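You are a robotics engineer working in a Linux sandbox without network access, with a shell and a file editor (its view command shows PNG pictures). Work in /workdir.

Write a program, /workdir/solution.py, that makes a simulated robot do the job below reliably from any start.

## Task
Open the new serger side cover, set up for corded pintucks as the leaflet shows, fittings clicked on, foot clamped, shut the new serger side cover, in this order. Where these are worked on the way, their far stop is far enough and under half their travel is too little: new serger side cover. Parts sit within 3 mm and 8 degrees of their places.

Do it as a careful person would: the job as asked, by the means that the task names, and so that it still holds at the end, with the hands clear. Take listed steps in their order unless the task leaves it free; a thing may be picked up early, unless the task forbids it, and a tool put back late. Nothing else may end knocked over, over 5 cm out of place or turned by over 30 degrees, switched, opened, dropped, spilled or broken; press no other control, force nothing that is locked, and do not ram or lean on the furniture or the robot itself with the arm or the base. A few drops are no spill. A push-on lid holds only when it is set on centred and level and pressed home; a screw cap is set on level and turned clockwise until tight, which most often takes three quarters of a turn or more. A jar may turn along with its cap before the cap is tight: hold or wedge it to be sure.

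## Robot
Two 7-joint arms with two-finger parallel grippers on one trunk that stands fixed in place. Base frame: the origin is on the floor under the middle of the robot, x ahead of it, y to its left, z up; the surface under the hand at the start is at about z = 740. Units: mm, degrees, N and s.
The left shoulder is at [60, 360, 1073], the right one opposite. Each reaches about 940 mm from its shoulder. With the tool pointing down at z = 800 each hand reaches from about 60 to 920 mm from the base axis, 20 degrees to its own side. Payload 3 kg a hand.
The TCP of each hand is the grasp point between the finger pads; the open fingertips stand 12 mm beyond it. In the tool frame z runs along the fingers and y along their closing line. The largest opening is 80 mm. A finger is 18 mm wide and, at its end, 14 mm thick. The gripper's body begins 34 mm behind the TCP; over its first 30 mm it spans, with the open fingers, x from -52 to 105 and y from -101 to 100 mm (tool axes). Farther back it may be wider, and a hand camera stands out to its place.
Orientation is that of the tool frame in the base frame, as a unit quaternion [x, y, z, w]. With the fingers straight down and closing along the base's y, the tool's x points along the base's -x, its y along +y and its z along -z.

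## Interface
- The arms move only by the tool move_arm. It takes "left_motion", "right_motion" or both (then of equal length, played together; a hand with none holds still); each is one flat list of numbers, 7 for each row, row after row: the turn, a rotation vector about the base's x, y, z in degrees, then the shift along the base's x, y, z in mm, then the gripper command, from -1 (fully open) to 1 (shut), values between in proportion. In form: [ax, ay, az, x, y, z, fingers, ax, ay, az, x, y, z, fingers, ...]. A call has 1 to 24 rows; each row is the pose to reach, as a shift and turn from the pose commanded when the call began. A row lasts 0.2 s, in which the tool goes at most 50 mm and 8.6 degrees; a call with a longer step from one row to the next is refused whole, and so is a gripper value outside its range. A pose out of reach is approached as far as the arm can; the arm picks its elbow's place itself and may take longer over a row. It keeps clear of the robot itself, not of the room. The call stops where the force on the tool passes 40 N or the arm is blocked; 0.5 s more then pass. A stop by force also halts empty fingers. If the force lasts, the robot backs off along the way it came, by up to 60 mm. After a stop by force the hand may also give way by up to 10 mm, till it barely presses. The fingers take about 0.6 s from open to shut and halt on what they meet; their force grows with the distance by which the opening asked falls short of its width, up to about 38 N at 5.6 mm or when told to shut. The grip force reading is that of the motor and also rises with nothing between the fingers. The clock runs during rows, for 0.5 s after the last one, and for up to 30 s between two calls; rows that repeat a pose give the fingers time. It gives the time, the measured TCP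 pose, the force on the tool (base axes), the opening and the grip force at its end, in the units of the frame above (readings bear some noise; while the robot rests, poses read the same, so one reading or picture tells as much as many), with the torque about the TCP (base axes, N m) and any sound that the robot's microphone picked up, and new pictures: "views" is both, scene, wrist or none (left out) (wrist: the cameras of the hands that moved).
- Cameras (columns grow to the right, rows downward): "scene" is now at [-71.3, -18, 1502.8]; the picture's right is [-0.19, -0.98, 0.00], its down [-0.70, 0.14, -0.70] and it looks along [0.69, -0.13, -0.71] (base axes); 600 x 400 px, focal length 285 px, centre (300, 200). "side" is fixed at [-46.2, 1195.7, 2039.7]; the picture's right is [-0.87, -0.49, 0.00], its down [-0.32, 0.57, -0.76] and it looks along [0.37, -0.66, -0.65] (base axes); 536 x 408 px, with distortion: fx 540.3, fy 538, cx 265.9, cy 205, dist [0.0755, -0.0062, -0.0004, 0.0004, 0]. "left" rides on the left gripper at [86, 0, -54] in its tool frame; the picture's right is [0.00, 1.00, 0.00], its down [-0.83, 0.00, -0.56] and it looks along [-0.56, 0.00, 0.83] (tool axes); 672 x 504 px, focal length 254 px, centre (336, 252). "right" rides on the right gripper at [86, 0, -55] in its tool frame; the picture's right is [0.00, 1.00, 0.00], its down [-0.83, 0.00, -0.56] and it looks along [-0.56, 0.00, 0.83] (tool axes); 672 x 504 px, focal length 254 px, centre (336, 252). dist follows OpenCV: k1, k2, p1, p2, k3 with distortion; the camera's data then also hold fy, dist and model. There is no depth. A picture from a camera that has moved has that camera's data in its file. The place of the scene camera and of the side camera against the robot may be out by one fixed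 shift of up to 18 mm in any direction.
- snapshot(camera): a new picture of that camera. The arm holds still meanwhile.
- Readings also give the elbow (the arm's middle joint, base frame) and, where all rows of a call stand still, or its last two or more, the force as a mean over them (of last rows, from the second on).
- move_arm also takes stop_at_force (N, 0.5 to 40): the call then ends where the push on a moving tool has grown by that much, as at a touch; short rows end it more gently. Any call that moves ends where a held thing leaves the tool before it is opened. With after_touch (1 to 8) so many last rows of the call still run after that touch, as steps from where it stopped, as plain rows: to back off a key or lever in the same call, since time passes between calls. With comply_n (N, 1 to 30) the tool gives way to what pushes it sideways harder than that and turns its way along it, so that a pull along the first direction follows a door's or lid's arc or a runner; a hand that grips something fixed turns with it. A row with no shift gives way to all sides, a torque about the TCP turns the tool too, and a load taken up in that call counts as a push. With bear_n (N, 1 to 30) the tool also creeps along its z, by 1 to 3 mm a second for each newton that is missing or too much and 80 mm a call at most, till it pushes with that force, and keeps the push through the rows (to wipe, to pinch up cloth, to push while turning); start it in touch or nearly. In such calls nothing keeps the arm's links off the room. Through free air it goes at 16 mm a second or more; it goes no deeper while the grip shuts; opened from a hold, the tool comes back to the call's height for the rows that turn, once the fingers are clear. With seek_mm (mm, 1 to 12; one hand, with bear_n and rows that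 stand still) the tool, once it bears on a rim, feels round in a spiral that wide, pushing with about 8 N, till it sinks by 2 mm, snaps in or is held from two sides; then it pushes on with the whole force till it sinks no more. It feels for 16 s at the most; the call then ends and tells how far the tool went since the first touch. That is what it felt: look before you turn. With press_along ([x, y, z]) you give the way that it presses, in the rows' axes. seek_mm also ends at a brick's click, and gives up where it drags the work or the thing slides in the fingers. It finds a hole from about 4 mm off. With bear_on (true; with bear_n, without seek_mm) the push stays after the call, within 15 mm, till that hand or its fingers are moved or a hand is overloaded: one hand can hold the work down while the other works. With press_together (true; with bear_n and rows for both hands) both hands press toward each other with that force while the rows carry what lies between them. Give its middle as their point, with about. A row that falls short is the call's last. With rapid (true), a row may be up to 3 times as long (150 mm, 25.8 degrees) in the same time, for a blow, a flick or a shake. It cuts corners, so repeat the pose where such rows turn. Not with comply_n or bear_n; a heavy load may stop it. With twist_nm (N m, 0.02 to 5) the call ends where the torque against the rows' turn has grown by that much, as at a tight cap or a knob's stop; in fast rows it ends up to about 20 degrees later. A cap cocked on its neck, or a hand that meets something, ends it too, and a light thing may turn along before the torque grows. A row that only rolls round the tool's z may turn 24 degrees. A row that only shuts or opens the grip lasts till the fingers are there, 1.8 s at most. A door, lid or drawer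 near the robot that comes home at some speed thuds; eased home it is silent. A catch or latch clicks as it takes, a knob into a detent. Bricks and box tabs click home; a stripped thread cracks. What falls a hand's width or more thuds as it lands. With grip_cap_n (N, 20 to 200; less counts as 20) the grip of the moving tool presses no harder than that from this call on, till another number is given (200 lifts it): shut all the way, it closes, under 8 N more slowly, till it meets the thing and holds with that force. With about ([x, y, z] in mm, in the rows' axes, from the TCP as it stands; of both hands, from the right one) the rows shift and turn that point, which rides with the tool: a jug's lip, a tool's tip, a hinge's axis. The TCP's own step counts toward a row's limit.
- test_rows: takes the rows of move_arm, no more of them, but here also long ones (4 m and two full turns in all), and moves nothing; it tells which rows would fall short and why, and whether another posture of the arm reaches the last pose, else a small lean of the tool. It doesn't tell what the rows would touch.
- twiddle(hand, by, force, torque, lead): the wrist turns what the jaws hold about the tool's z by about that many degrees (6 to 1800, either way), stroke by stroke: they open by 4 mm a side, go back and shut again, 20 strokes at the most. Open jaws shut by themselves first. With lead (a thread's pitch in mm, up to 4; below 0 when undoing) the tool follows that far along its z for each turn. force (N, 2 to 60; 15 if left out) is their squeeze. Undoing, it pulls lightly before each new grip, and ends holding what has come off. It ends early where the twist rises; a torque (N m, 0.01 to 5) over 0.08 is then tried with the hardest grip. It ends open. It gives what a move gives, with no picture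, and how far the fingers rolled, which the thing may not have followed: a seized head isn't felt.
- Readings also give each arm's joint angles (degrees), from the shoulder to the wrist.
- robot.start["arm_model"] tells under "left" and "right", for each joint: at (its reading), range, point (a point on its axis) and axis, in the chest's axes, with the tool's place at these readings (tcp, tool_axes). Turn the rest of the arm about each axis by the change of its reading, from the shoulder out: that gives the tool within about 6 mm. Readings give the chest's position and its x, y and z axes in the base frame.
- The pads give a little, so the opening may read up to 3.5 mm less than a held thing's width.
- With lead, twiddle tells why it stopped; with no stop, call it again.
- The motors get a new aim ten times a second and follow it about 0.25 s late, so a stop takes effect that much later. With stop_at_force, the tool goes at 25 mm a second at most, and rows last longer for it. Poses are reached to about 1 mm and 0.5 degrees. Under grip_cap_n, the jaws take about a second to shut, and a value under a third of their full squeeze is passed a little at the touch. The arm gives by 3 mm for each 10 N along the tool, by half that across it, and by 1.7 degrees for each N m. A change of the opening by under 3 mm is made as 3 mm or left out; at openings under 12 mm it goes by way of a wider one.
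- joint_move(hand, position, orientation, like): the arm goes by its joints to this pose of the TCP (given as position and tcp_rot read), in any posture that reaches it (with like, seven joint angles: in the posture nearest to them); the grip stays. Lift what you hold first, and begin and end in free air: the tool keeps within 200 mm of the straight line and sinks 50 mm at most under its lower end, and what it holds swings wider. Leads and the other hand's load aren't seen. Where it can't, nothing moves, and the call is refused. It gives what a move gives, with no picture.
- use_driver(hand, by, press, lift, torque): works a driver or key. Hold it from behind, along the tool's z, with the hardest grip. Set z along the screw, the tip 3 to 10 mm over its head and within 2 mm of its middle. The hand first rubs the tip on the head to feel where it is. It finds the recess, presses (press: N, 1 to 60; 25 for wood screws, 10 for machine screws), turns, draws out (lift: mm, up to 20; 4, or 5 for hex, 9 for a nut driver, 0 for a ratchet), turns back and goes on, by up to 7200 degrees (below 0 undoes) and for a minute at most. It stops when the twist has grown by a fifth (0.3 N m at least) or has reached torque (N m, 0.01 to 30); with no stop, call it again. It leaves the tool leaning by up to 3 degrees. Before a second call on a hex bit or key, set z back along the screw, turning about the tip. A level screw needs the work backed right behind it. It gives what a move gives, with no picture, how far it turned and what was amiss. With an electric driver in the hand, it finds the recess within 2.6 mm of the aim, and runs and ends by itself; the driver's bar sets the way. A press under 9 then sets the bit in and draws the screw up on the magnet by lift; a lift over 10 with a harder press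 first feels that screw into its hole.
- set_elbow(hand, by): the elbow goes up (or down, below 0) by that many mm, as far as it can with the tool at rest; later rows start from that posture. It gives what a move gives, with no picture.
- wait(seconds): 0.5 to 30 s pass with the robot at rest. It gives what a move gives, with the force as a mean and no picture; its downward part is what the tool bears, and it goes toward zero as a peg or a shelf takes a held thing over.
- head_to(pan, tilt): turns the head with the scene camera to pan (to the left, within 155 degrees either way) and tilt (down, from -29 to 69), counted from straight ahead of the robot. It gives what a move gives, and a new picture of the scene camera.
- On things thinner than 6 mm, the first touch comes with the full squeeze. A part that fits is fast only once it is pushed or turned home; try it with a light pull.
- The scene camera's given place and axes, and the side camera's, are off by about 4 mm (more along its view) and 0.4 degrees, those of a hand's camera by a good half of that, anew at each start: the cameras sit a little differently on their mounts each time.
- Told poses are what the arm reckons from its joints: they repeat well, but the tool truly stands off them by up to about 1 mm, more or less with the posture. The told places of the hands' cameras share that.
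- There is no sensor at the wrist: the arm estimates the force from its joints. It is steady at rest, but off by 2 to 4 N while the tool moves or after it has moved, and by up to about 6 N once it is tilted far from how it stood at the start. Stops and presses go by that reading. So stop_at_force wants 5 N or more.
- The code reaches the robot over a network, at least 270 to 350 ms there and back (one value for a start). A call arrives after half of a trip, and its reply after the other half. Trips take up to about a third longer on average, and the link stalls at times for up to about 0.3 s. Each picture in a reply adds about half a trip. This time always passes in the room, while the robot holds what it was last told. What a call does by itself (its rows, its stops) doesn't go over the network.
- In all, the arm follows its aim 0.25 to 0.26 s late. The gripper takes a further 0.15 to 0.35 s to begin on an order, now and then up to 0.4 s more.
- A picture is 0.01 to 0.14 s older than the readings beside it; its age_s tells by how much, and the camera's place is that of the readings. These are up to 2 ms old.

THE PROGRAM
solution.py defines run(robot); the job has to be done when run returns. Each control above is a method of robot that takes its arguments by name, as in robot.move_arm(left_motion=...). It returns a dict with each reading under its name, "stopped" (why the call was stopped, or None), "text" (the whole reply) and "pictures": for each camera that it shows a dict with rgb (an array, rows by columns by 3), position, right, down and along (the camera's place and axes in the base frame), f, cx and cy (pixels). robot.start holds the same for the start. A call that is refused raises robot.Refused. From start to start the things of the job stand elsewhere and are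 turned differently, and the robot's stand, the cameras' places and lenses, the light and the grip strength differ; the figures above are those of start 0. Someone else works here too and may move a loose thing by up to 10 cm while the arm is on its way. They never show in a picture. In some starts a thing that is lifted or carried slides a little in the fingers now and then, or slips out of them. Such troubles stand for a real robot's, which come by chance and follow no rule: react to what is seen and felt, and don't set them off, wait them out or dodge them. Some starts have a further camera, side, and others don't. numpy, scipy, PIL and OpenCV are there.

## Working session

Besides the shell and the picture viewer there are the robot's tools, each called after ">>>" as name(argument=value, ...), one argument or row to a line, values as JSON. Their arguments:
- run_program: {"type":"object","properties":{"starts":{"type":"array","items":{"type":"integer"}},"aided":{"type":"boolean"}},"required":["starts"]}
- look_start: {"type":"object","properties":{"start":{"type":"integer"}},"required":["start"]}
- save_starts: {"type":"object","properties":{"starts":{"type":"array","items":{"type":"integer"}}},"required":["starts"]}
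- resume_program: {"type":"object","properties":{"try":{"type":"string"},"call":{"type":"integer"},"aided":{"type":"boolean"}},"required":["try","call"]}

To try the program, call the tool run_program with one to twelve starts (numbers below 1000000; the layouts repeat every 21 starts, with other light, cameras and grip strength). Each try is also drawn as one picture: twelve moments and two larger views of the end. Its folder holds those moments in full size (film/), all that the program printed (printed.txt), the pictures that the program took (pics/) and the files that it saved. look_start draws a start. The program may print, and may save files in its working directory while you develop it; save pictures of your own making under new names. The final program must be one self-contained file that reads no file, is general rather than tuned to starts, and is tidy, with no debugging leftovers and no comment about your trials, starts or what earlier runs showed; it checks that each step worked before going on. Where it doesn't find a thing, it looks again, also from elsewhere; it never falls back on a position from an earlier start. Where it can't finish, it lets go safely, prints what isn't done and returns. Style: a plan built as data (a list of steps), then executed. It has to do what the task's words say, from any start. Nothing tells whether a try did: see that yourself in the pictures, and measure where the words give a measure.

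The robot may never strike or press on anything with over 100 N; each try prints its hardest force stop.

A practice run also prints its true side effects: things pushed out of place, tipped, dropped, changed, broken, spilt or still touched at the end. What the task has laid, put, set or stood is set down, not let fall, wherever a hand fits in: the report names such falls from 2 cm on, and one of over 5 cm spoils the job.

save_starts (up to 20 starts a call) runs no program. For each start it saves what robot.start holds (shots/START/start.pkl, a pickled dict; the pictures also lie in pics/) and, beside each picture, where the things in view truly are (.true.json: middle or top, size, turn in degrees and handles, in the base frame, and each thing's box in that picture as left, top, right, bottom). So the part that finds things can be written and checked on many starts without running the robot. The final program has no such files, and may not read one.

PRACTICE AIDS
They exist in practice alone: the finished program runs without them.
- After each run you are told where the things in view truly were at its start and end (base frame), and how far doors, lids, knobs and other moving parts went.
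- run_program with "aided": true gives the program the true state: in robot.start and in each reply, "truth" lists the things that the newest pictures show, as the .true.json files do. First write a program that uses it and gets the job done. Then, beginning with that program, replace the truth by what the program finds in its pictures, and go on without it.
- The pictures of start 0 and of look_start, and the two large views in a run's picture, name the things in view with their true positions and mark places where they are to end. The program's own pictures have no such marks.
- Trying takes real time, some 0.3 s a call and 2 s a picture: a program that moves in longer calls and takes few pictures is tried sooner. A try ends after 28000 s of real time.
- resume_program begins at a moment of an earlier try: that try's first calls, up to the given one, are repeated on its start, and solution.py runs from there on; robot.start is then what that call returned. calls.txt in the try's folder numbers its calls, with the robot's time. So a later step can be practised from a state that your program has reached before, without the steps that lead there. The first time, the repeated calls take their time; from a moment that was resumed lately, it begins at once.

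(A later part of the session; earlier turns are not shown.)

```bash
cd /workdir; cat src/j_work.py
```

```text
# ---------------------------------------------------------------- the moves that the steps are made of

OUTLOOKS = {
    "left": [(430, 330, 1220, -10, 8), (380, 90, 1200, 15, 22), (620, 230, 1220, 20, -20), (620, 440, 1200, -60, 10),
             (680, 300, 1200, -105, -8)],
    "right": [(430, -450, 1220, 5, 8), (380, -190, 1200, -5, 22), (660, -380, 1220, -30, -20),
              (560, -750, 1200, -20, 10), (620, -620, 1200, 60, 10), (700, -500, 1200, 105, -8)]}
NOOKS = [(-90, -250, TABLE), (-165, -100, TABLE), (0, -350, TABLE), (110, -385, TABLE), (225, -270, TABLE),
         (170, -110, TABLE), (20, -130, BED), (-70, -70, BED), (120, -230, DECK), (0, 110, TABLE)]


class Hold:
    """A part in a hand, and how it lies in the tool's frame."""

    def __init__(self, hand, part, meant):
        """The pads have centred the part, even if the tool is not quite where it was meant to be."""
        self.hand, self.part, self.gap = hand, part, hand.gap
        self.settle((hand.pose.inverse() @ part.pose).shifted(-hand.pose.local(meant.p)[1] * Y))
        part.unplace()

    def settle(self, pose):
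        self.pose, self.hand.load = pose, carried(self.part.kind.balls, pose)

    def is_lost(self):
        return self.hand.load is NO_LOAD or self.hand.gap < self.gap / 2

    def grasp(self):
        tool = self.pose.inverse()
        return Grasp(tool.R, tool.at(PAD_MIDDLE), self.gap)

    def tool_for(self, leave):
        """The tool's pose that brings the part where a stance lets it go, as it lies in the fingers now."""
        return leave.pose @ leave.grasp.inverse() @ self.pose.inverse()

    def check(self):
        """Looks at the part in the fingers, and follows up any slide; the fingers hide too much of the smallest ones."""
        if self.is_lost():
            raise Trouble(f"the {self.part.name} has slipped out of the fingers")
        if self.part.kind in (FOOT, GUIDE):
            return
        view, tool, shape = self.hand.look(), self.hand.pose, self.part.kind.shape
        still, _ = best_fit([view], shape, [tool @ self.pose], (0.4, 0.4, 0.4, 0.2, 0.2, 0.2), reaches=(3, 2))
        starts = [tool @ Pose((0, 0, 0), turn(Y, lean)) @ self.pose for lean in (0, -6, 6)]
        slides = [0 * Z, -4 * Z, -8 * Z, *np.outer((4, 8, 13, 19), tool.R[:, 2])]
        score, pose = best_fit([view], shape, [start.shifted(by) for start in starts for by in slides],
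                               (2, 0.5, 2, 0.5, 3, 0.5), axes=tool.R, reaches=(6, 4, 2, 2))
        if score > max(still + 0.2, SURE):
            self.settle(tool.inverse() @ pose)
        if self.part.kind is BAR and (tool @ self.pose).upright:
            self.sight_tip(view)

    def sight_tip(self, view):
        """The stem's sides tell in which direction its tip lies from the camera, and its end how far away."""
        pose = self.hand.pose @ self.pose
        sight = unit((pose.p - view.pose.p) * (1, 1, 0))
        starts = [pose.shifted(by * np.cross(sight, Z)) for by in (0, -2, 2, -4, 4)]
        score, pose = best_fit([view], STEM, starts, (1, 1, 0, 0, 0, 0), reaches=(3, 2, 1.5))
        end = end_of_rod(view, pose.at(45 * Z), pose.p)
        if end is not None and abs(farther := (view.at_height(end, pose.p[2]) - pose.p) @ sight + 3) < 15:
            pose = pose.shifted(farther * sight)
        if score > SURE:
            self.settle(self.hand.pose.inverse() @ pose)


class Worker:
    """Both hands at the bench."""

    def __init__(self, robot):
        self.rig, self.bench, self.hold, self.first_views, self.whim = Rig(robot), Bench(), None, [], 0.0
        self.left, self.right, self.parts = self.rig.left, self.rig.right, self.bench.parts

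    def on_serger(self, u, v, z, azimuth, tilt, tip=PAD_TIP):
        return self.bench.serger @ placed(pointing(azimuth, tilt), vec(u, v, z), tip)

    def other(self, hand):
        return self.right if hand is self.left else self.left

    def obstacles(self, hand, *without):
        return self.bench.solids(*without) + [self.other(hand).bulk()]

    def chooser(self):
        return Chooser(self.bench, (self.right, self.left), self.whim)

    def handiest(self, way):
        """The hand whose arm takes a way most easily."""
        return max((self.left, self.right), key=lambda hand: max(
            (merit for merit, *_ in hand.postures_for(self.bench.solids(), way)), default=-np.inf))

    def try_travel(self, hand, goal, then=()):
        """Goes to a pose from which the ones after it can be reached. False if there is no way."""
        solids = self.obstacles(hand)
        route = hand.plan(solids, goal, then)
        if route:
            hand.take_route(solids, route)
        return route is not None

    def park(self, hand):
        if np.linalg.norm(hand.pose.p - hand.home.p) > 10 and not self.try_travel(hand, hand.home):
            raise Trouble(f"the {hand.side} hand finds no way back")

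    def travel(self, hand, goal, then=()):
        self.park(self.other(hand))
        if not self.try_travel(hand, goal, then):
            raise Trouble(f"the {hand.side} hand finds no way")

    def open_to(self, hand, opening):
        """Sets the opening of the empty hand; at its home, if there is no room for that where it is."""
        if opening > hand.gap and clearance(self.obstacles(hand), carried(hand_balls(opening), hand.pose)) < 3:
            self.park(hand)
        if opening != hand.opening:
            hand.grip(opening)

    def look_round(self, shift=0 * Z):
        """Views of the table from above."""
        views = []
        for hand in (self.left, self.right):
            self.open_to(hand, OPEN)
            self.park(self.other(hand))
            for *place, azimuth, tilt in OUTLOOKS[hand.side]:
                if self.try_travel(hand, Pose(place, pointing(azimuth, tilt)).shifted(shift)):
                    views.append(hand.look())
        return views

    def look_at(self, point, size, count):
        """Close views of something at a point, from directions well apart."""
        views, machine = [], self.bench.named(*SERGER_BODY, *COVER_BODY)
        for hand in sorted((self.left, self.right), key=lambda hand: np.linalg.norm(hand.home.p - point)):
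            for distance, tilt, roll in itertools.product((55, 110), (0, 30, -30, -60), (-45, 0, 45, -90, 90, -135, 135)):
                pose = placed(pointing(hand.middle + roll * hand.chain.handed, tilt), point, (35, 0, distance + size / 2))
                eye = pose.at(HAND_CAMERA.p)
                if (len(views) < count and all(unit(eye - point) @ unit(view.pose.p - point) < 0.85 for view in views) and
                        hand.chain.spare(pose) > 0 and unhidden(eye, point + 10 * Z, machine)):
                    self.open_to(hand, OPEN)
                    self.park(self.other(hand))
                    if self.try_travel(hand, pose):
                        views.append(hand.look())
        return views

    def spot(self, part, point, count=2):
        """Finds a part from close by, round a point. False if it isn't there."""
        views = self.look_at(point, part.kind.size, count)
        if not (part.pose and part.pose.upright and self.bench.measure(part, views, least=0.8) or
                self.bench.find(part, views, around(point, 130, 3), True)):
            part.pose = None
        return part.pose is not None

    def inspect(self, part):
        part.seen = part.middle()
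        self.spot(part, part.seen)
        part.located()

    def follow_up(self, hand, part, pose):
        """Measures a part where it should be now: from where the hand is, or else from other sides."""
        part.pose = pose
        if not self.bench.measure(part, [hand.look()]):
            self.inspect(part)

    def review(self, view):
        moved = self.bench.review(view)
        if moved:
            raise Trouble(f"no longer in its place: {', '.join(moved)}")
        return view

    def approach(self, part, take):
        """Brings the empty hand before a part, measuring it anew on the way. Returns the pose to grip it in."""
        hand, entry, views = take.hand, take.pose.shifted(take.empty), []
        part.pose = take.place
        self.open_to(hand, take.grasp.opening)
        self.park(self.other(hand))
        if any(self.try_travel(hand, entry.shifted(far), [entry, take.pose])
               for far in (take.empty + 40 * Z, 90 * Z, 1.5 * take.empty)):
            views.append(self.review(hand.look()))
        self.travel(hand, entry, [take.pose, *(take.pose.shifted(by) for by in take.loaded)])
        views.append(self.review(hand.look()))
        if not self.bench.measure(part, views[-1:]) or not self.bench.measure(part, views, (3, 2, 2)):
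            self.inspect(part)
            raise Trouble(f"the {part.name} wasn't seen as expected")
        change = take.place.inverse() @ part.pose
        if max(np.linalg.norm(change.p), np.linalg.norm(rotation_vector(change.R))) > 6:
            raise Trouble(f"the {part.name} has moved")
        pose = part.pose @ take.grasp
        hand.go_exactly(pose.shifted(take.empty), step=10)
        return pose

    @contextlib.contextmanager
    def reaching_in(self, hand, *way_out):
        """However the work inside ends, the hand opens as before and comes out, unless it has taken a part.

        The way out is made of poses, or of shifts from where the hand then is.
        """
        opening = hand.opening
        try:
            yield
        finally:
            if self.hold is None:
                hand.grip(opening)
                hand.go(*(leg if isinstance(leg, Pose) else hand.aim.shifted(leg)
                          for leg in way_out or [hand.aim.backed(45)]), step=10)

    def close_on(self, hand, what, gap):
        hand.grip(0)
        if abs(hand.gap - gap) > 0.1 * gap + 2:
            raise Trouble(f"the fingers have missed the {what}")

    def let_go(self, opening, *way_out):
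        hand, part = self.hold.hand, self.hold.part
        part.pose, hand.load, self.hold = hand.pose @ self.hold.pose, NO_LOAD, None
        hand.grip(opening)
        hand.must_go(*way_out, step=10)

    def set_down(self, goal, height=20.0, slack=3.0):
        """Lowers the held part from over its place till it stands. Returns how high it has come to rest."""
        hand = self.hold.hand
        hand.go_exactly(goal.shifted(height * Z), step=10)
        hand.touch(goal.shifted(-slack * Z), 4 if height > 20 else 2)
        return hand.pose.p[2] - goal.p[2]

    def feel_in(self, goal, height):
        """Feels round for the hole that the held part has missed, and lowers it to the goal."""
        hand = self.hold.hand
        hand.play([hand.aim] * 2, bear_n=10, seek_mm=5, press_along=[0, 0, -1])
        hand.aim = hand.pose
        goal = Pose((*hand.pose.p[:2], goal.p[2]), goal.R)
        if hand.pose.p[2] - goal.p[2] < height - 1.5:
            hand.touch(goal.shifted(-3 * Z))
        return hand.pose.p[2] - goal.p[2]

    def pick(self, part, take):
        hand, pose = take.hand, self.approach(part, take)
        with self.reaching_in(hand, hand.aim):
            if hand.touch(pose, 6, 12) > 3:
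                raise Trouble(f"something is in the way to the {part.name}")
            self.close_on(hand, part.name, take.grasp.gap)
            self.hold = Hold(hand, part, pose)
        hand.must_go(*[hand.aim.shifted(by) for by in take.loaded], step=12)

    def press_on(self, hand, top):
        """Presses down with the tips of the shut fingers, from just over a pose. True if something has snapped home."""
        hand.go_exactly(top.shifted(5 * Z), step=5)
        with self.reaching_in(hand, top.shifted(25 * Z)):
            hand.touch(top.shifted(-5 * Z), 1, 5)
            return hand.press()

    def onto_flat(self, leave):
        goal = self.hold.tool_for(leave)
        for by in leave.loaded[:0:-1]:
            leave.hand.must_go(goal.shifted(by), goal.shifted(leave.loaded[0]), step=12)
        self.set_down(goal, min(leave.spot.rise - 3, 15), 4)

    def onto_pin(self, leave):
        goal, rise = self.hold.tool_for(leave), leave.spot.rise
        height = self.set_down(goal, rise - 4, 3 if leave.spot.offset is ORIGIN else 0)
        if height > 6 and self.feel_in(goal, height) > 6:
            leave.hand.go(goal.shifted(rise * Z), step=10)
            raise Trouble(f"the {self.hold.part.name} doesn't go down on its pin")

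    def into_mast(self, leave):
        """The stem's tip is least sure along the line of sight, so the tries are spread along that first."""
        hand, rise = leave.hand, leave.spot.rise
        sight = unit((leave.place.p - hand.pose.at(HAND_CAMERA.p)) * (1, 1, 0))
        for offset in (*np.outer((0, 3.5, -3.5, 7, -7), sight), *np.outer((3.5, -3.5), np.cross(sight, Z))):
            goal = self.hold.tool_for(leave).shifted(offset)
            if -4 < self.set_down(goal, rise - 10, 7) < 8:
                return
            hand.must_go(goal.shifted(rise * Z), step=10)
            self.hold.check()
        raise Trouble("the thread bar doesn't go into the mast")

    def put(self, leave, snaps=False):
        """Brings the held part to a spot, lets it go there, and measures where it has come to rest."""
        hand, part, ground = leave.hand, self.hold.part, leave.spot.ground[0]
        way_in = [leave.pose.shifted(by) for by in reversed(leave.loaded)]
        self.travel(hand, way_in[0], way_in[1:] + [leave.pose])
        self.hold.check()
        (self.into_mast if ground == "mast" else self.onto_pin if ground.startswith("pin") else self.onto_flat)(leave)
        snapped = not snaps or hand.press()
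        self.let_go(leave.grasp.opening, hand.pose.shifted(leave.empty))
        self.follow_up(hand, part, leave.place)
        if not snapped:
            raise Trouble(f"the {part.name} hasn't snapped on")

    def bring(self, parts, targets, snaps=False):
        """Brings one of the parts to one of the targets, in as many carries as it takes. Returns that part."""
        for _ in range(8):
            there = [part for part in parts if not snaps and part.is_at(targets[0].poses[0], 4)]
            if there:
                return there[0]
            _, part, take, leave = self.chooser().next_leg(parts, targets)
            self.pick(part, take)
            self.put(leave, snaps and leave.spot in targets)
            if leave.spot in targets:
                if not part.is_at(leave.place, 4 if leave.spot.ground[0] != "bed" else 12):
                    raise Trouble(f"the {part.name} doesn't stand where it was put")
                return part
        raise Trouble(f"the {parts[0].name} doesn't get to its place")

    def seek(self, part, views):
        """Looks closely wherever the views suggest that a lost part is, and then where they can't see."""
        for pose in self.bench.candidates(part, views, around(part.seen, 500, 5), True)[:4]:
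            self.bench.note(part, pose)
            if self.spot(part, part.middle()):
                return
        nooks = self.bench.serger.at(NOOKS)
        below = vec(*part.seen[:2], min(part.seen[2], self.bench.floor_at(part.seen) + 10))
        for point in [below, *sorted(nooks, key=lambda nook: np.linalg.norm((nook - part.seen)[:2]))]:
            if self.spot(part, point, 1) and self.spot(part, part.middle()):
                return

    def search(self):
        """Looks the table over again, for what is lost and for whatever that has hit."""
        views = self.look_round()
        for view in views:
            view.compare(min(self.first_views, key=lambda first: np.linalg.norm(first.pose.p - view.pose.p)))
        for part in self.parts.values():
            if part.loose and part.pose and part.kind not in (FOOT, GUIDE, STAND) and not self.bench.measure(part, views):
                part.unplace()
        for part in sorted(self.parts.values(), key=lambda part: -part.kind.size):
            if part.pose is None and part.kind is not STAND:
                self.seek(part, views)

    def recover(self):
        """After a trouble: frees the hands, and finds again what has been lost sight of."""
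        if self.hold and self.hold.is_lost():
            hand, part = self.hold.hand, self.hold.part
            part.seen, hand.load, self.hold = hand.pose.at(self.hold.pose.at(part.kind.shape.middle)), NO_LOAD, None
        if self.hold:
            self.put(self.chooser().way_down(self.hold.hand, self.hold.part, self.hold.grasp()))
        if self.first_views and any(part.pose is None for part in self.parts.values()):
            self.search()
```

```bash
cd /workdir; cat src/k_job.py devtail.py
```

```text
# ---------------------------------------------------------------- the steps

FOOT_READY, FOOT_SEAT = level(-64, -70.4, BED, -90), level(-30.1, -70.2, BED, -90)
GUIDE_READY, GUIDE_SEAT = level(-116, -118, BED, -42), level(-74.4, -66.6, 849, -90)
TOE_GRASP = placed(pointing(90, 48), vec(0, -16, 1.3), PAD_TIP)


class Job(Worker):
    """Each step raises Trouble unless it has seen, felt or heard that it worked, and may then be begun anew."""

    def survey(self):
        self.stand_clear()
        views = self.look_round(self.whim * CHANCE.uniform((-20, -20, -10), (20, 20, 0)))
        found = calibrate((self.left, self.right), views)
        self.bench.find_all(views)
        self.bench.map_clutter(views, found)
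        self.first_views, foot = views, self.parts["foot"]
        unseen = [part for part in self.parts.values() if part.pose is None and part.kind is not STAND]
        for part in unseen:
            part.seen = self.parts["guide"].located().middle() if part is foot else self.bench.serger.at((0, -200, TABLE))
            if not (part is foot and self.spot(foot, foot.seen)):
                self.seek(part, views)
        if unseen:
            self.bench.map_clutter(views, found)

    def see_at_plate(self, hand, part):
        """Measures the foot or the guide against the needle plate. Returns its pose on the serger."""
        self.open_to(hand, OPEN)
        self.travel(hand, self.on_serger(-115, -70, 925, 0, 0, (0, 0, 0)))
        view = hand.look()
        self.bench.find_plate(view)
        starts = [part.pose.shifted(by * self.bench.plate.R[:, 0]) for by in (0, -3, 3, -7)]
        score, pose = best_fit([view], part.kind.shape, starts, (3, 3, 0, 0, 0, 4), reaches=(6, 4, 2, 1.5))
        if score < 0.55:
            self.inspect(part)
            raise Trouble(f"the {part.name} isn't where it was put")
        part.pose = pose
        return self.bench.plate.inverse() @ pose

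    def lay(self, name, place):
        """Lays the foot or the guide ready on the bed, unless it lies there about as it should."""
        part, place = self.parts[name], self.bench.serger @ place
        if part.pose is None or not part.is_at(place, 40):
            self.inspect(part)
        if not part.is_at(place, 12) or abs(wrapped(part.pose.yaw - place.yaw)) > 15:
            self.bring([part], [Spot([place], ("bed", "cover top"), 12)])

    def cover_grasp(self, angle):
        handle = self.bench.cover_frame(angle).at((-29.5, 5.5, 83))
        return placed(pointing(self.bench.serger.yaw + 90, angle / 5 - 80), handle, (7, 0, 8))

    def swing_cover(self, angle):
        hand, start, heard = self.left, self.bench.cover, len(self.rig.sounds)
        arc = [self.cover_grasp(a) for a in np.linspace(start, angle + 3, int(abs(angle - start) / 2) + 2)]
        self.open_to(hand, 56)
        self.travel(hand, arc[0].backed(45), arc)
        with self.reaching_in(hand):
            hand.touch(arc[0], 5, 12)
            self.close_on(hand, "cover's handle", 40)
            hand.play(arc[1:] + arc[-1:])
            for beyond in range(1, -11, -2) if angle == 0 else ():
                if self.rig.heard(heard) or not hand.go(self.cover_grasp(beyond), step=1.5):
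                    break
            self.bench.cover = float(min(np.arange(0, COVER_TRAVEL + 1),
                                         key=lambda a: np.linalg.norm(self.cover_grasp(a).p - hand.pose.p)))
            if hand.gap < 30 or abs(self.bench.cover - angle) > 4 or angle == 0 and not self.rig.heard(heard):
                raise Trouble("the cover hasn't come along")
        self.bench.cover = angle

    @contextlib.contextmanager
    def by_the_toe(self, hand, pose):
        """Grips the foot's toe just over the plate, from the tool's pose for that. Gives how much higher it grips."""
        back = self.bench.serger.R @ vec(-25, 0, 15)
        self.open_to(hand, 30)
        self.travel(hand, pose.shifted(back), [pose])
        hand.go_exactly(pose.shifted(4 * Z), step=8)
        hand.touch(pose.shifted(-4 * Z), 1)
        lift = (hand.pose.p[2] - pose.p[2] + 0.3) * Z
        with self.reaching_in(hand, back):
            hand.go_exactly(pose.shifted(lift))
            self.close_on(hand, "foot", 18)
            yield lift

    def toe_hand(self):
        return self.handiest([self.bench.serger @ place @ TOE_GRASP for place in (FOOT_READY, FOOT_SEAT)])

    def slide_foot(self):
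        hand, foot, serger = self.toe_hand(), self.parts["foot"], self.bench.serger
        if not foot.is_at(serger @ FOOT_SEAT, 25):
            self.lay("foot", FOOT_READY)
        self.see_at_plate(hand, foot)
        pose, goal = foot.pose @ TOE_GRASP, self.bench.plate @ FOOT_SEAT @ TOE_GRASP
        for _ in range(4):
            with self.by_the_toe(hand, pose) as lift:
                if np.linalg.norm(goal.p - pose.p) > 22:
                    hand.go_exactly(goal.shifted(lift - 20 * serger.R[:, 0]), step=2, stop_at_force=15)
                hand.go_exactly(goal.shifted(lift), step=1.5, stop_at_force=15)
            foot.pose = serger @ FOOT_SEAT
            error = FOOT_SEAT.p - self.see_at_plate(hand, foot).p
            if (np.abs(error[:2]) < (1.0, 1.1)).all():
                return
            pose, goal = goal, goal.shifted(serger.R @ (error * (1, 1, 0)))
        raise Trouble("the foot doesn't come to its place under the presser bar")

    def lever_push(self, angle, lift=0.0):
        u, _, z = Pose(LEVER_PIVOT, turn(Y, -angle)).at((-23, 0, 0))
        return self.on_serger(u - 10, 37.2, z + 8 + lift, 90, -78, (-9, 0, 12))

    def clamp_foot(self):
        hand, aside = self.left, 35 * self.bench.serger.R[:, 1]
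        self.open_to(hand, 0)
        self.travel(hand, self.lever_push(0, 12).shifted(aside), [self.lever_push(0), self.lever_push(60)])
        hand.go_exactly(self.lever_push(0, 6), step=6, stop_at_force=9)
        heard = len(self.rig.sounds)
        with self.reaching_in(hand, self.lever_push(45, 6), self.lever_push(45, 8).shifted(aside)):
            hand.play([self.lever_push(angle) for angle in range(0, 41, 3)])
            for angle in range(45, 90, 6):
                clicked = self.rig.heard(heard)
                if not hand.go(self.lever_push(angle), step=1.3) or clicked:
                    break
        if not self.rig.heard(heard):
            raise Trouble("the lever hasn't clicked down")

    def try_foot(self):
        """Tries the foot with a light pull and push, which also draws its pin into the notch if it is just beside it."""
        hand, foot = self.toe_hand(), self.parts["foot"]
        error = FOOT_SEAT.p[0] - self.see_at_plate(hand, foot).p[0]
        onward = math.copysign(1, error) * self.bench.serger.R[:, 0]
        with self.by_the_toe(hand, foot.pose @ TOE_GRASP):
            start, reached = hand.aim, []
            for by in (3, -2, 3):
                hand.go(start.shifted((abs(error) + by) * onward), step=1)
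                reached.append(hand.pose.p @ onward)
            hand.go(start.shifted(abs(error) * onward), step=1)
        if np.ptp(reached) > 2.2 or np.linalg.norm((self.see_at_plate(hand, foot).p - FOOT_SEAT.p)[:2]) > 1.8:
            raise Trouble("the foot isn't held")
        foot.loose = False

    @staticmethod
    def tube_grasp(guide, height):
        return guide @ placed(pointing(90, 40), vec(4, -1, height), PAD_TIP)

    def drop_in_guide(self):
        """Takes the guide by its tube, the only grip that has room at the pocket, and lowers it in."""
        hand, guide = self.right, self.parts["guide"]
        pose, seat = self.tube_grasp(guide.pose, 6), self.bench.plate @ GUIDE_SEAT
        self.open_to(hand, 14)
        self.travel(hand, pose.shifted(25 * Z), [pose, self.tube_grasp(seat, 16), self.tube_grasp(seat, 6)])
        hand.go_exactly(pose.shifted(12 * Z), step=8)
        hand.must_go(pose.shifted(3 * Z), step=4)
        hand.touch(pose.shifted(-4 * Z), 0.7, 5)
        height = 6.6 + hand.pose.p[2] - pose.p[2]
        with self.reaching_in(hand, pose.shifted(25 * Z)):
            if abs(height - 6.4) > 2.5:
                raise Trouble("the fingers don't come down beside the guide's tube")
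            hand.go(self.tube_grasp(guide.pose, height))
            self.close_on(hand, "guide", 9.5)
            self.hold = Hold(hand, guide, pose)
        goal = self.tube_grasp(seat, height)
        hand.must_go(hand.aim.shifted(4 * Z), goal.shifted(10 * Z), step=9)
        for offset in ((0, 0), (-1.2, 0), (1.2, 0), (0, 1.2), (0, -1.2), (-2.4, 0), (2.4, 0)):
            if self.set_down(goal.shifted(seat.R @ vec(*offset[::-1], 0)), 7) < 3.5:
                break
        self.let_go(15, hand.pose.shifted(22 * Z))

    def seat_guide(self):
        hand, guide = self.right, self.parts["guide"]
        if not guide.is_at(self.bench.serger @ GUIDE_SEAT, 8):
            self.lay("guide", GUIDE_READY)
        in_pocket = np.linalg.norm((self.see_at_plate(hand, guide).p - GUIDE_SEAT.p)[:2]) < 4
        if not in_pocket:
            self.drop_in_guide()
        hand.grip(0)
        top = placed(pointing(self.bench.serger.yaw, 40), guide.pose.at((4, 0, 15.3)), PAD_TIP)
        if in_pocket:
            self.travel(hand, top.shifted(20 * Z), [top])
        if not self.press_on(hand, top):
            raise Trouble("the guide hasn't snapped in")
        guide.pose, guide.loose = self.bench.plate @ GUIDE_SEAT, False

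    def mount(self, names, pin, height, snaps=False):
        """Puts one of the named parts on a pin. A holder may slide down the last bit, where no hand fits in."""
        parts, seat = [self.parts[name] for name in names if self.parts[name].loose], self.bench.seat(pin, height)
        self.bring(parts, [seat] + [seat.raised(8), seat.raised(17)] * (parts[0].kind is HOLDER), snaps).loose = False

    def in_mast(self, askew, rise, cost):
        return Spot([self.bench.serger @ level(*MAST, MAST_TOP - BAR_DEPTH, 90 + askew)], ("mast",), rise, cost)

    def raise_bar(self):
        self.bring([self.parts["bar"]],
                   [self.in_mast(askew, BAR_DEPTH + 20, 0.03 * abs(askew)) for askew in range(-180, 180, 20)])

    def bar_askew(self):
        return wrapped(self.parts["bar"].located().pose.yaw - self.bench.serger.yaw - 90)

    def turn_bar(self):
        bar = self.parts["bar"]
        self.raise_bar()
        for _ in range(6):
            if abs(self.bar_askew()) < 3:
                return
            masts = [self.in_mast(share * self.bar_askew(), 0, 6 * share) for share in (0, 0.3, 0.55, 0.75)]
            _, _, take, leave = self.chooser().next_leg([bar], masts)
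            hand, pose = take.hand, self.approach(bar, take)
            angle = wrapped(leave.place.yaw - bar.pose.yaw)
            arc = [spun(pose, part, bar.pose.p) for part in np.linspace(0, angle, int(abs(angle) / 4) + 2)]
            with self.reaching_in(hand, take.empty):
                hand.touch(pose, 6, 12)
                self.close_on(hand, "thread bar", take.grasp.gap)
                hand.play(arc + arc[-1:])
                bar.pose = spun(bar.pose, heading(hand.pose.R[:, 2]) - heading(pose.R[:, 2]), bar.pose.p)
            self.follow_up(hand, bar, bar.pose)
        raise Trouble("the thread bar doesn't come round")

    def click_bar(self):
        hand, bar = self.right, self.parts["bar"]
        crown = bar.located().pose.at((0, 0, 177))
        tops = (placed(pointing(azimuth + 180, tilt), crown, (-9, 0, 12))
                for tilt in (-50, -65, -35) for azimuth in self.bench.serger.yaw + vec(0, 20, 40, -20))
        self.open_to(hand, 0)
        top = next((top for top in tops if self.try_travel(hand, top.shifted(25 * Z), [top])), None)
        if top is None or not self.press_on(hand, top):
            raise Trouble("the thread bar hasn't snapped in")
        bar.loose = False
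        self.try_travel(hand, hand.aim.backed(60))
        self.follow_up(hand, bar, bar.pose)
        if abs(self.bar_askew()) > 7:
            raise Trouble("the thread bar has snapped in askew")

    def stand_clear(self):
        for hand in (self.left, self.right):
            self.park(hand)


# ---------------------------------------------------------------- the plan

HOLDERS = ("holder 1", "holder 2", "holder 3")
PLAN = [
    ("look the table over", Job.survey),
    ("lay the foot ready on the needle plate", Job.lay, "foot", FOOT_READY),
    ("lay the guide ready on the bed", Job.lay, "guide", GUIDE_READY),
    ("open the side cover", Job.swing_cover, COVER_TRAVEL),
    ("slide the foot under the presser bar", Job.slide_foot),
    ("clamp the foot with the lever", Job.clamp_foot),
    ("try the foot with a light pull", Job.try_foot),
    ("click the guide into its pocket", Job.seat_guide),
    ("put a cone holder on the middle pin", Job.mount, HOLDERS, 1, DECK),
    ("put a cone holder on the left pin", Job.mount, HOLDERS, 0, DECK),
    ("put a cone holder on the right pin", Job.mount, HOLDERS, 2, DECK),
    ("put the yellow cone on the middle pin", Job.mount, ["yellow cone"], 1, DECK + 4),
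    ("put the orange cone on the left pin", Job.mount, ["orange cone"], 0, DECK + 4),
    ("put the blue cone on the right pin", Job.mount, ["blue cone"], 2, DECK + 4),
    ("put the cord reel on the front pin", Job.mount, ["reel"], 3, DECK),
    ("click the cap on over the reel", Job.mount, ["cap"], 3, DECK + 36, True),
    ("stand the thread bar in the mast", Job.raise_bar),
    ("turn the bar's long arm to the left", Job.turn_bar),
    ("click the bar home", Job.click_bar),
    ("shut the side cover", Job.swing_cover, 0.0),
    ("take the hands clear", Job.stand_clear)]
TRIES = 8


def carry_out(job, title, action, *arguments):
    """Does one step, beginning anew after each trouble. False if it can't be done."""
    for attempt in range(TRIES):
        try:
            job.whim = min(attempt, 3.0)
            if attempt:
                job.recover()
            action(job, *arguments)
            print(f"done: {title}")
            return True
        except Trouble as trouble:
            print(f"trouble: {title}: {trouble}")
    return False


def run(robot):
    job = Job(robot)
    for number, step in enumerate(PLAN):
        if not carry_out(job, *step):
            for action in (job.recover, job.stand_clear):
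                with contextlib.suppress(Trouble):
                    action()
            print("not done:", "; ".join(title for title, *_ in PLAN[number:]))
            return


# ---- dev logging
import pickle as _pickle, time as _time, traceback as _tb, builtins as _b
_LOG=open('log.txt','w');_VIEWS=[];_S={'n':0,'job':None}
def _r(x,n=1): return np.round(np.asarray(x,float),n).tolist()
def _log(*a):
    j=_S['job'];_b.print(f"[{_S['n']} t{j.rig.reply.get('time',0):.0f}]" if j else '',*a,file=_LOG,flush=True)
def print(*a):
    _log('#####',*a)
    if not str(a[0]).startswith('done'): _b.print(f"[{_S['n']}]",*a)
def tilt_of(R): return math.degrees(math.atan2(-R[2, 0], -R[2, 2]))
Hand.azimuth=lambda self,R: self.middle + wrapped(heading(R[:, 1]) - 90.0 - self.middle)
def _loc(p):
    F=_S['job'].bench.serger
    return _r(F.local(p) if F else p)
def _pp(P):
    if P is None: return None
    F=_S['job'].bench.serger
    return f"{_loc(P.p)} yaw {wrapped(P.yaw-(F.yaw if F else 0)):.1f} lean {math.degrees(math.acos(np.clip(P.R[2,2],-1,1))):.0f}"
def _wrap(cls,name,post):
    f=getattr(cls,name)
    def g(self,*a,**k):
        t=_time.process_time();out=f(self,*a,**k);post(self,out,_time.process_time()-t,*a,**k);return out
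    setattr(cls,name,g)
_call=Rig.call
def _c(self,control,**k):
    n=len(self.sounds);_S['n']+=1
    try: out=_call(self,control,**k)
    except Trouble as t:
        h=self.left if k.get('hand')=='left' else self.right;_log('  REFUSED',str(t)[:70],_r(h.pose.p,0),_r(h.joints,0),_r(k.get('position',0),0),_r(k.get('like',0),0));raise
    if self.halt or len(self.sounds)>n or control not in('move_arm','joint_move') or 'seek_mm' in k:
        h=self.left if 'left_motion' in k or k.get('hand')=='left' else self.right
        _log('  call',control,h.side,_loc(h.pose.p),'F',_r(h.force),'gap',h.gap,self.sounds[n:],(self.halt or '')[:(220 if '40 N' in (self.halt or '') else 40)],[l for l in out['text'].splitlines() if l.split(':')[0].split('_')[0].split()[0] not in('left','right','time','chest','head','stopped','heard')][:3] if 'seek_mm' in k else '')
    return out
Rig.call=_c
def _look(h,v,t):
    _VIEWS.append(dict(n=_S['n'],side=h.side,tool=(h.pose.p,h.pose.R),gap=h.gap,truth=h.rig.reply.get('truth')));_log('  look',h.side,_loc(h.pose.p),f'az {h.azimuth(h.pose.R):.0f} tilt {tilt_of(h.pose.R):.0f} gap {h.gap}')
_wrap(Hand,'look',_look)
_wrap(Hand,'touch',lambda h,o,t,*a,**k:_log('  touch short',_r(o),_loc(h.pose.p)))
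_wrap(Hand,'press',lambda h,o,t,*a,**k:_log('  press',o,_loc(h.pose.p)))
_wrap(Hand,'grip',lambda h,o,t,*a,**k:_log('  grip',a,h.gap))
_wrap(Hand,'plan',lambda h,o,t,s,g,*a,**k:(o is None or t>2) and _log('  plan',h.side,_loc(g.p),f'az {h.azimuth(g.R):.0f} tilt {tilt_of(g.R):.0f}',o and (len(o),sum(x[2]>FREE for x in o)),f'{t:.1f}s',_r(h.joints,0)))
_wrap(Worker,'set_down',lambda w,o,t,*a,**k:_log('  set_down height',_r(o)))
_wrap(Worker,'feel_in',lambda w,o,t,*a,**k:_log('  feel_in height',_r(o)))
_wrap(Bench,'find',lambda b,o,t,p,*a,**k:_log('  find',p.name,o,_pp(p.pose),f'{t:.1f}s'))
_wrap(Bench,'find_serger',lambda b,o,t,*a,**k:_log('  serger',b.serger and (_r(b.serger.p),_r(b.serger.yaw,2))))
_meas=Bench.measure
def _m(b,p,views,*a,**k):
    before=p.pose;o=_meas(b,p,views,*a,**k)
    import sys
    if sys._getframe(1).f_code.co_name!='review' or not o: _log('  measure',sys._getframe(1).f_code.co_name,p.name,o,_pp(p.pose),'by',_r(p.pose.p-before.p),_r(fit(views,p.kind.shape,p.pose,(0,)*6,reaches=(2,))[1],2))
    return o
Bench.measure=_m
_chk=Hold.check
def _ck(h):
    s=h.pose;o=_chk(h);_VIEWS[-1]['hold']=(h.part.name,s.p,s.R)
    if h.pose is not s: _log('  SLID in hand',_r(h.pose.p-s.p),_r(rotation_vector(h.pose.R@s.R.T)))
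    return o
Hold.check=_ck
_wrap(Job,'see_at_plate',lambda j,o,t,h,p:_log('  at plate',p.name,_r(o.p),_r(o.yaw)))
_wrap(Bench,'find_plate',lambda b,o,t,v:_log('  plate',_pp(b.plate)))
def _tl(R): return round(math.copysign(math.degrees(math.acos(-R[2,2])),tilt_of(R)))
_wrap(Chooser,'next_leg',lambda c,o,t,*a:_log('  move',o.part.name,o.take.hand.side,'tilt',_tl(o.take.pose.R),_tl(o.leave.pose.R),'az',round(o.take.hand.azimuth(o.take.pose.R)),round(o.take.hand.azimuth(o.leave.pose.R)),'room',round(o.take.score),round(o.leave.score),_r(o.take.loaded[0],0),o.leave.spot.ground[0],_pp(o.leave.place),'offset',_r(o.leave.spot.offset.p[2]),_r(rotation_vector(o.leave.spot.offset.R),0),f'{t:.0f}s'))
_wrap(Bench,'candidates',lambda b,o,t,p,v,pl,f=False:f and _log('  candidates',p.name,len(v),[_pp(x) for x in o[:4]],f'{t:.0f}s'))
_wrap(Hand,'take_route',lambda h,o,t,s,r:len(h.load) and _log('  carried',len(r),'top',round(max(x.pose.p[2] for x in r))))
_play=Hand.play
def _p(h,poses,**k):
    q0=h.joints;q=h.chain.follow(poses,q0);q=q[0,-1] if len(q) else None
    o=_play(h,poses,**k)
    if o and (q is None or np.abs(q-h.joints).max()>4): _log('  JOINTS',h.side,len(poses),_r(q0,0),'->',_r(h.joints,0),'model',q is not None and _r(q,0))
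    return o
Hand.play=_p
_wrap(Hand,'take_route',lambda h,o,t,s,r:np.abs(h.joints-r[-1].posture).max()>4 and _log('  ROUTE END',h.side,_r(h.joints,0),'planned',_r(r[-1].posture,0)))
_hi=Hold.__init__
def _hin(h,*a): _hi(h,*a);_log('  HOLD',h.part.name,h.gap)
Hold.__init__=_hin
import zlib as _z, base64 as _b64
_RESUME=None
def _flat(x):
    if isinstance(x,Pose): return ('POSE',x.p.tolist(),x.R.tolist())
    if isinstance(x,Part): return ('PART',x.name)
    if isinstance(x,Hand): return ('HAND',x.side)
    if isinstance(x,dict): return {k:_flat(v) for k,v in x.items()}
    if type(x) in (list,tuple): return type(x)(_flat(v) for v in x)
    return x
def _unflat(x,j):
    if type(x) is tuple and x and type(x[0]) is str and x[0] in('POSE','PART','HAND'): return Pose(*x[1:]) if x[0]=='POSE' else j.parts[x[1]] if x[0]=='PART' else getattr(j,x[1])
    if isinstance(x,dict): return {k:_unflat(v,j) for k,v in x.items()}
    if type(x) in (list,tuple): return type(x)(_unflat(v,j) for v in x)
    return x
_rel=Relief.__init__
def _ri(s,cells,heights): _rel(s,cells,heights);s.heights=heights
Relief.__init__=_ri
def _save(j,title):
    b=j.bench;pick=lambda o,*no:_flat({k:v for k,v in vars(o).items() if k not in no})
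    st=dict(n=_S['n'],title=title,bench=pick(b,'parts','clutter','bare'),bare=None if b.bare is None else np.uint8(np.minimum(b.bare,255)),heights=b.clutter and np.int16(b.clutter[0].heights),
            parts={k:pick(p,'kind') for k,p in j.parts.items()},hands={h.side:_flat(dict(correction=h.correction,opening=h.opening,aim=h.aim,load=h.load)) for h in (j.left,j.right)},
            first=[(v.hand.side,_flat(v.pose)) for v in j.first_views],hold=j.hold and pick(j.hold,'leave'),model={k:j.rig.robot.start.get(k) for k in('arm_model','chest position','chest axes')})
    open(f"state_{_S['n']}.b64",'w').write(_b64.b64encode(_z.compress(_pickle.dumps(st))).decode())
def _restore(j,st):
    vars(j.bench).update(_unflat(st['bench'],j));j.bench.bare=None if st['bare'] is None else st['bare']*1.0
    if len(st['heights']): j.bench.clutter=[Relief(grid(*REACH,10),st['heights']*1.0)]
    for k,v in st['parts'].items(): vars(j.parts[k]).update(_unflat(v,j))
    for k,v in st['hands'].items(): vars(getattr(j,k)).update(_unflat(v,j))
    if st['hold']: j.hold=Hold.__new__(Hold);vars(j.hold).update(_unflat(st['hold'],j))
    _S['n']=st['n']
_co=carry_out
def carry_out(job,title,*a):
    if _RESUME and not _S.get('on') and title!=_RESUME['title']: return True
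    _S['on']=True;_S['title']=title;_save(job,title);return _co(job,title,*a)
_rec=Job.recover
def _rc(j,*a): _save(j,_S.get('title'));return _rec(j,*a)
Job.recover=_rc
_init=Job.__init__
def _i(self,robot):
    if _RESUME: robot.start.update({k:v for k,v in _RESUME['model'].items() if k not in robot.start})
    _init(self,robot);_S['job']=self
    if _RESUME: _restore(self,_RESUME)
Job.__init__=_i
_run=run
def run(robot):
    try: _run(robot)
    except Exception: _b.print(_tb.format_exc()[-900:]);_log(_tb.format_exc())
    j=_S['job'];F=j.bench.serger
    _pickle.dump(dict(views=_VIEWS,corr={h.side:(h.correction.p,h.correction.R) for h in (j.left,j.right)},serger=F and (F.p,F.R)),open('views.pkl','wb'))
    _b.print('calls',_S['n'],'cpu',round(_time.process_time()))
```

```bash
cd /workdir; cat ed.py lg.sh rs.sh t_sim.py t_choose.py; cat exp/drop.py; ls runs | tail -20
```

```text
def sub(f,a,b):
    f='/workdir/'+(f if f.endswith('.py') else [x for x in __import__('glob').glob('/workdir/src/'+f+'*')][0][9:])
    s=open(f).read();assert s.count(a)==1,(f,s.count(a),a);open(f,'w').write(s.replace(a,b))
def between(f,a,b,new):
    """replace from the start of a up to (not including) b"""
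    f='/workdir/'+(f if f.endswith('.py') else [x for x in __import__('glob').glob('/workdir/src/'+f+'*')][0][9:])
    s=open(f).read();assert s.count(a)==1,(f,s.count(a),a);i=s.index(a);j=s.index(b,i+1) if b else len(s);open(f,'w').write(s[:i]+new+s[j:])
#!/bin/bash
# lg.sh RUN START [from] [to] : dev log between call numbers
awk -v a=${3:-0} -v b=${4:-99999} '{n=substr($1,2)+0; if($1!~/^\[/||(n>=a&&n<=b))print}' /workdir/runs/$1_start$2/log.txt | grep -v "ROUTE\|grip (" | uniq | awk '{k=$3 $4; if($3=="plan"&&k==p){c++; if(c>1)next} else c=0; p=k; print}' | cut -c1-${W:-180} | head -${N:-70}
#!/bin/bash
# rs.sh RUN_startS N [exp.py] : solution.py that resumes the program's state at call N
cd /workdir; (cat src/*.py devtail.py; echo "_RESUME=_pickle.loads(_z.decompress(_b64.b64decode('$(cat runs/$1/state_$2.b64)')))"; [ -n "$3" ] && cat $3) > solution.py; python -m py_compile solution.py && python -m pyflakes solution.py 2>/dev/null | head -5; wc -c solution.py
"""kinematic Monte Carlo of fallen parts: t_sim.py seed0 seed1 [names]"""
from t_choose import *
import built
LOG=[]
def play(h,poses,**k):
    for P in sweep([h.aim,*poses],25,8)[1:]:
        r=h.chain.follow([P],h.joints)
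        if not len(r): h.rig.halt='out of reach';h.aim=h.pose;LOG.append('REACH');return False
        h.joints=r[0,0];h.pose=h.aim=P
    h.rig.halt=None
    if h.opening>0: h.gap=h.opening
    return True
def hop(h,s): h.joints=s.posture;h.pose=h.aim=s.pose;return True
def close_on(w,h,what,gap): h.opening=0;h.gap=gap
def touch(h,goal,*a): h.go(goal);return 0.0
Hand.play,Hand.hop,Hand.look,Hand.touch,Hand.press=play,hop,lambda h:None,touch,lambda h:True
Worker.close_on=close_on;Worker.review=lambda w,v:v;Bench.measure=lambda *a,**k:True;Hold.check=lambda h:None
Worker.inspect=lambda w,p:None;Worker.search=lambda w:None
Worker.set_down=lambda w,goal,*a:(w.hold.hand.go(goal),0.0)[1]
_nl=Chooser.next_leg
def nl(c,parts,T):
    leg=_nl(c,parts,T);LOG.append(('ASIDE' if leg.part not in parts else '')+told(leg)+('' if leg.leave.spot in T else '@'+leg.leave.spot.ground[0][0]+'u'*(not leg.leave.place.upright)));return leg
Chooser.next_leg=nl
def job_at(s,k,b=None):
    j=Job(Fake(s));b=j.bench=bench_of(s);j.parts=b.parts;j.first_views=[1]
    for h in (j.left,j.right): h.pose=h.aim=h.home;h.joints=h.rest
    for i,(names,pin,h) in enumerate(JOBS[:k]):
        p=b.parts[names[i-2] if names==H else names[0]];p.pose=targets(b,names,pin,h)[0].poses[0];p.loose=i<2
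    if k>=2:
        b.cover=55
        for n,q in (('foot',FOOT_SEAT),('guide',GUIDE_SEAT)): b.parts[n].pose=b.serger@q;b.parts[n].loose=False
    return j
def fall(j,k,rng):
    b=j.bench;names,pin,h=JOBS[k];p=b.parts[names[k-2] if names==H else names[0]];kind=p.kind
    a,c=p.middle(),targets(b,names,pin,h)[0].poses[0].p;solids=b.solids(p.name,'table')
    R=np.eye(3) if rng.random()<0.4 and kind is not BAR else kind.falls[rng.integers(len(kind.falls)) if rng.random()<0.5 else 0]
    aim=a+(c-a)*np.clip(rng.uniform(-0.2,1),0,1)
    for t in range(500):
        q=(aim+rng.normal(0,55+t/3,3))*(1,1,0);z=b.floor_at(q+1200*Z)
        if z>TABLE and (rng.random()<0.6 or b.floor_at(q+1200*Z+(15,15,0))!=z or b.floor_at(q+1200*Z-(15,15,0))!=z or kind is BAR): continue
        pose=kind.resting(turn(Z,rng.uniform(0,360))@R,q+z*Z)
        if q[0]>b.serger.p[0]-150 and clearance(solids,carried(kind.balls,pose.shifted(1.5*Z)))>0.5: break
    p.pose=pose;return p
def action(j,k):
    names,pin,h=JOBS[k]
    if pin is not None: return (Job.mount,names,pin,h,names==('cap',))
    return (Job.lay,names[0],h) if h is not None else (Job.turn_bar,)
def case(seed,ks=None):
    rng=np.random.default_rng(seed);s=int(rng.integers(21));k=int(rng.choice(ks or range(11)));j=job_at(s,k);p=fall(j,k,rng)
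    if JOBS[k][0]==H:
        for n in H:
            if n!=p.name: j.parts[n].loose=False
    return j,s,k,p
if __name__=='__main__':
    built.TRIES=3;built.print=lambda t:t.startswith('trouble') and LOG.append('{'+t.split(': ')[-1][:34]+'}')
    ks=[int(x) for x in sys.argv[2].split(',')] if sys.argv[2:] and sys.argv[2]!='-' else None
    for seed in eval(sys.argv[1]):
        j,s,k,p=case(seed,ks);LOG.clear();t=time.time();F=j.bench.serger
        head=f"{seed} s{s} {p.name} {np.round(F.local(p.middle())).astype(int).tolist()} L{math.degrees(math.acos(p.pose.R[2,2])):.0f}"
        ok=built.carry_out(j,'',*action(j,k))
        print('ok  ' if ok else 'FAIL',head,' '.join(x for i,x in enumerate(LOG) if x not in LOG[:i] or x[0]!='{'),f'{time.time()-t:.0f}s',flush=True)
from t_fit import *
import time,built
from t_state import state,worst
def run_of(s): return sorted(glob.glob(f'runs/0[34]*_start{s}/state_*.b64'),key=lambda f:(f[5:8] not in('042','039','036','037'),f[5:8],-int(f.split('_')[-1][:-4])))
def bench_of(s):
    fs=run_of(s);last=fs[-1].split('/')[1];ns=sorted(int(f.split('_')[-1][:-4]) for f in fs if f.split('/')[1]==last)
    b=next(b for b in (state(last,n).bench for n in ns[1:]) if b.clutter)
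    for k,p in truth(s):
        if k in('foot',) and b.parts[k].pose is None: b.parts[k].pose=p
    return b
H=('holder 1','holder 2','holder 3')
JOBS=[(('foot',),None,FOOT_READY),(('guide',),None,GUIDE_READY),(H,1,DECK),(H,0,DECK),(H,2,DECK),(('yellow cone',),1,DECK+4),(('orange cone',),0,DECK+4),(('blue cone',),2,DECK+4),(('reel',),3,DECK),(('cap',),3,DECK+36),(('bar',),None,None)]
def targets(b,names,pin,h):
    if pin is not None:
        seat=b.seat(pin,h);return [seat]+[seat.raised(8),seat.raised(17)]*(names==H)
    if h is not None: return [Spot([b.serger@h],('bed','cover top'),12)]
    return [Spot([b.serger@level(*MAST,MAST_TOP-35,90+a)],('mast',),55,0.03*abs(a)) for a in range(-180,180,20)]
def tl(R): return math.copysign(math.degrees(math.acos(-R[2,2])),tilt_of(R))
def told(leg):
    _,p,a,c=leg;o=c.spot.offset
    return (f"{a.hand.side[0].upper()}{tl(a.pose.R):.0f}"+(f">{tl(c.pose.R):.0f}" if abs(tl(a.pose.R)-tl(c.pose.R))>1 else '')+f"({a.score:.0f}{'s'*(len(a.loaded)>1)},{c.score:.0f})"+(f'^{o.p[2]:.0f}' if o.p[2]>1 and o.R[2,2]>0.9999 else '')+(f'L{math.degrees(math.acos(o.R[2,2])):.0f}' if o.R[2,2]<0.9999 else '')).replace('(12,12)','')
def legs(rig,b,names,pin,h):
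    T=targets(b,names,pin,h);out=[];parts=[b.parts[n] for n in names if b.parts[n].loose]
    for rep in range(5):
        try: leg=Chooser(b,(rig.right,rig.left)).next_leg(parts,T)
        except Trouble as t: out.append('!!');break
        leg.part.pose=leg.leave.place;done=leg.leave.spot in T
        out.append(('ASIDE' if leg.part not in parts else '')+told(leg)+('' if done else '@'+leg.leave.spot.ground[0][0]+'u'*(not leg.part.pose.upright))+(f'a{leg.leave.spot.cost/.03:.0f}' if done and h is None else ''))
        if done: leg.part.loose=False;return '+'.join(out)
    parts[0].pose,parts[0].loose=T[0].poses[0],False
    return '+'.join(out)
if __name__=='__main__':
  for s in map(int,sys.argv[1:]):
    rig=Rig(Fake(s));b=bench_of(s);line=[];t0=time.time()
    for k,job in enumerate(JOBS):
        if k==2: b.cover=55;b.parts['foot'].pose=b.serger@FOOT_SEAT;b.parts['guide'].pose=b.serger@GUIDE_SEAT
        line.append(job[0][0][:3]+':'+legs(rig,b,*job))
    print(s,' '.join(line),f'{time.time()-t0:.0f}s',flush=True)

# ---- experiment: let parts go on their way, to see how they land
import random as _rnd, json as _js
def _truth(j):
    return [(t['name'],t['centre'],t.get('size'),t.get('yaw'),t.get('foot_top_z')) for t in j.rig.reply.get('truth') or []]
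def drop_all(job):
    rng=_rnd.Random(int(job.bench.serger.p[0]*100));out=[]
    def fall(part,hand,goal,then):
        solids=job.obstacles(hand);route=hand.plan(solids,goal,then)
        k=rng.randrange(0,int(len(route)*0.9))
        if k>1: hand.take_route(solids,route[:k])
        at=hand.pose.p;hand.grip(70);hand.load,job.hold=NO_LOAD,None
        job.try_travel(hand,hand.aim.shifted(40*Z));out.append((part.name,_r(at,0)));_log('DROPPED',part.name,_loc(at))
    def small(name,grasp,opening,place):
        part=job.parts[name];job.inspect(*[p for p in (job.parts['guide'],part) if p.pose or p is part])
        hand,pose=job.left,part.pose@grasp
        job.open_to(hand,opening);job.travel(hand,pose.shifted(45*Z),[pose]);job.take(hand,part,pose);hand.must_go(pose.shifted(45*Z),step=10)
        goal=job.bench.serger@place@job.hold.pose.inverse();fall(part,hand,goal.backed(25).shifted(5*Z),[goal])
    def rnd(names,pin,h):
        parts=[job.parts[n] for n in names if job.parts[n].pose]
        _,part,legs=job.chooser().carries(parts,job.bench.seat(pin,h))
        if not legs: raise Trouble('none')
        take,leave=legs[0];job.pick(part,take);fall(part,take.hand,leave.pose.shifted(leave.loaded[-1]),[])
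    def bar():
        take,leave=job.bar_carry([job.in_mast(a,55) for a in sorted(range(-180,180,20),key=abs)])
        job.pick(job.parts['bar'],take);fall(job.parts['bar'],take.hand,leave.pose.shifted(55*Z),[])
    todo=[(small,'foot',placed(pointing(90,30),vec(0,-8,-2),PAD_TIP),34,FOOT_READY),(small,'guide',GUIDE.grasp(3.5*X,0,30),22,GUIDE_READY),
          (rnd,['yellow cone'],1,DECK),(rnd,['orange cone'],0,DECK),(rnd,['blue cone'],2,DECK),(rnd,['reel'],3,DECK),(rnd,['cap'],3,DECK),(rnd,HOLDERS,1,DECK),(rnd,HOLDERS,0,DECK),(rnd,HOLDERS,2,DECK),(bar,)]
    for f,*a in todo:
        try: f(*a)
        except Trouble as t:
            _log('skip',a[:1],t)
            if job.hold: job.hold.hand.grip(70);job.hold.hand.load=NO_LOAD;job.hold=None
    seen={}
    for hand in (job.left,job.right):
        job.open_to(hand,OPEN);job.park(job.other(hand))
        for *place,az,tilt in OUTLOOKS[hand.side]:
            if job.try_travel(hand,Pose(place,pointing(az,tilt))):
                hand.look();seen.update({(t[0],tuple(t[1])):t for t in _truth(job)})
    _log('CLOSE')
    for t in seen.values():
        if t[0] in('cone holder','serger cone','cord reel','reel cap','corded tuck foot','pintuck guide','thread bar') and t[1][2]>700:
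            _log('TRUTH',t,_loc(vec(*t[1])))
            job.bench.clutter=job.bench.clutter[:1]+[Block((200,-1000,700),(1100,600,815))]
            try: job.look_at(vec(*t[1]),2)
            except Trouble as e: _log('skip',e)
    job.stand_clear()
PLAN=[PLAN[0],('drops',drop_all)]
TRIES=1
041_start14
041_start15
041_start16
041_start17
041_start18
041_start19
041_start20
042_start12
042_start13
042_start2
042_start7
043_start12
043_start2
044_start0
044_start1
044_start10
044_start14
044_start16
044_start2
044_start3
```

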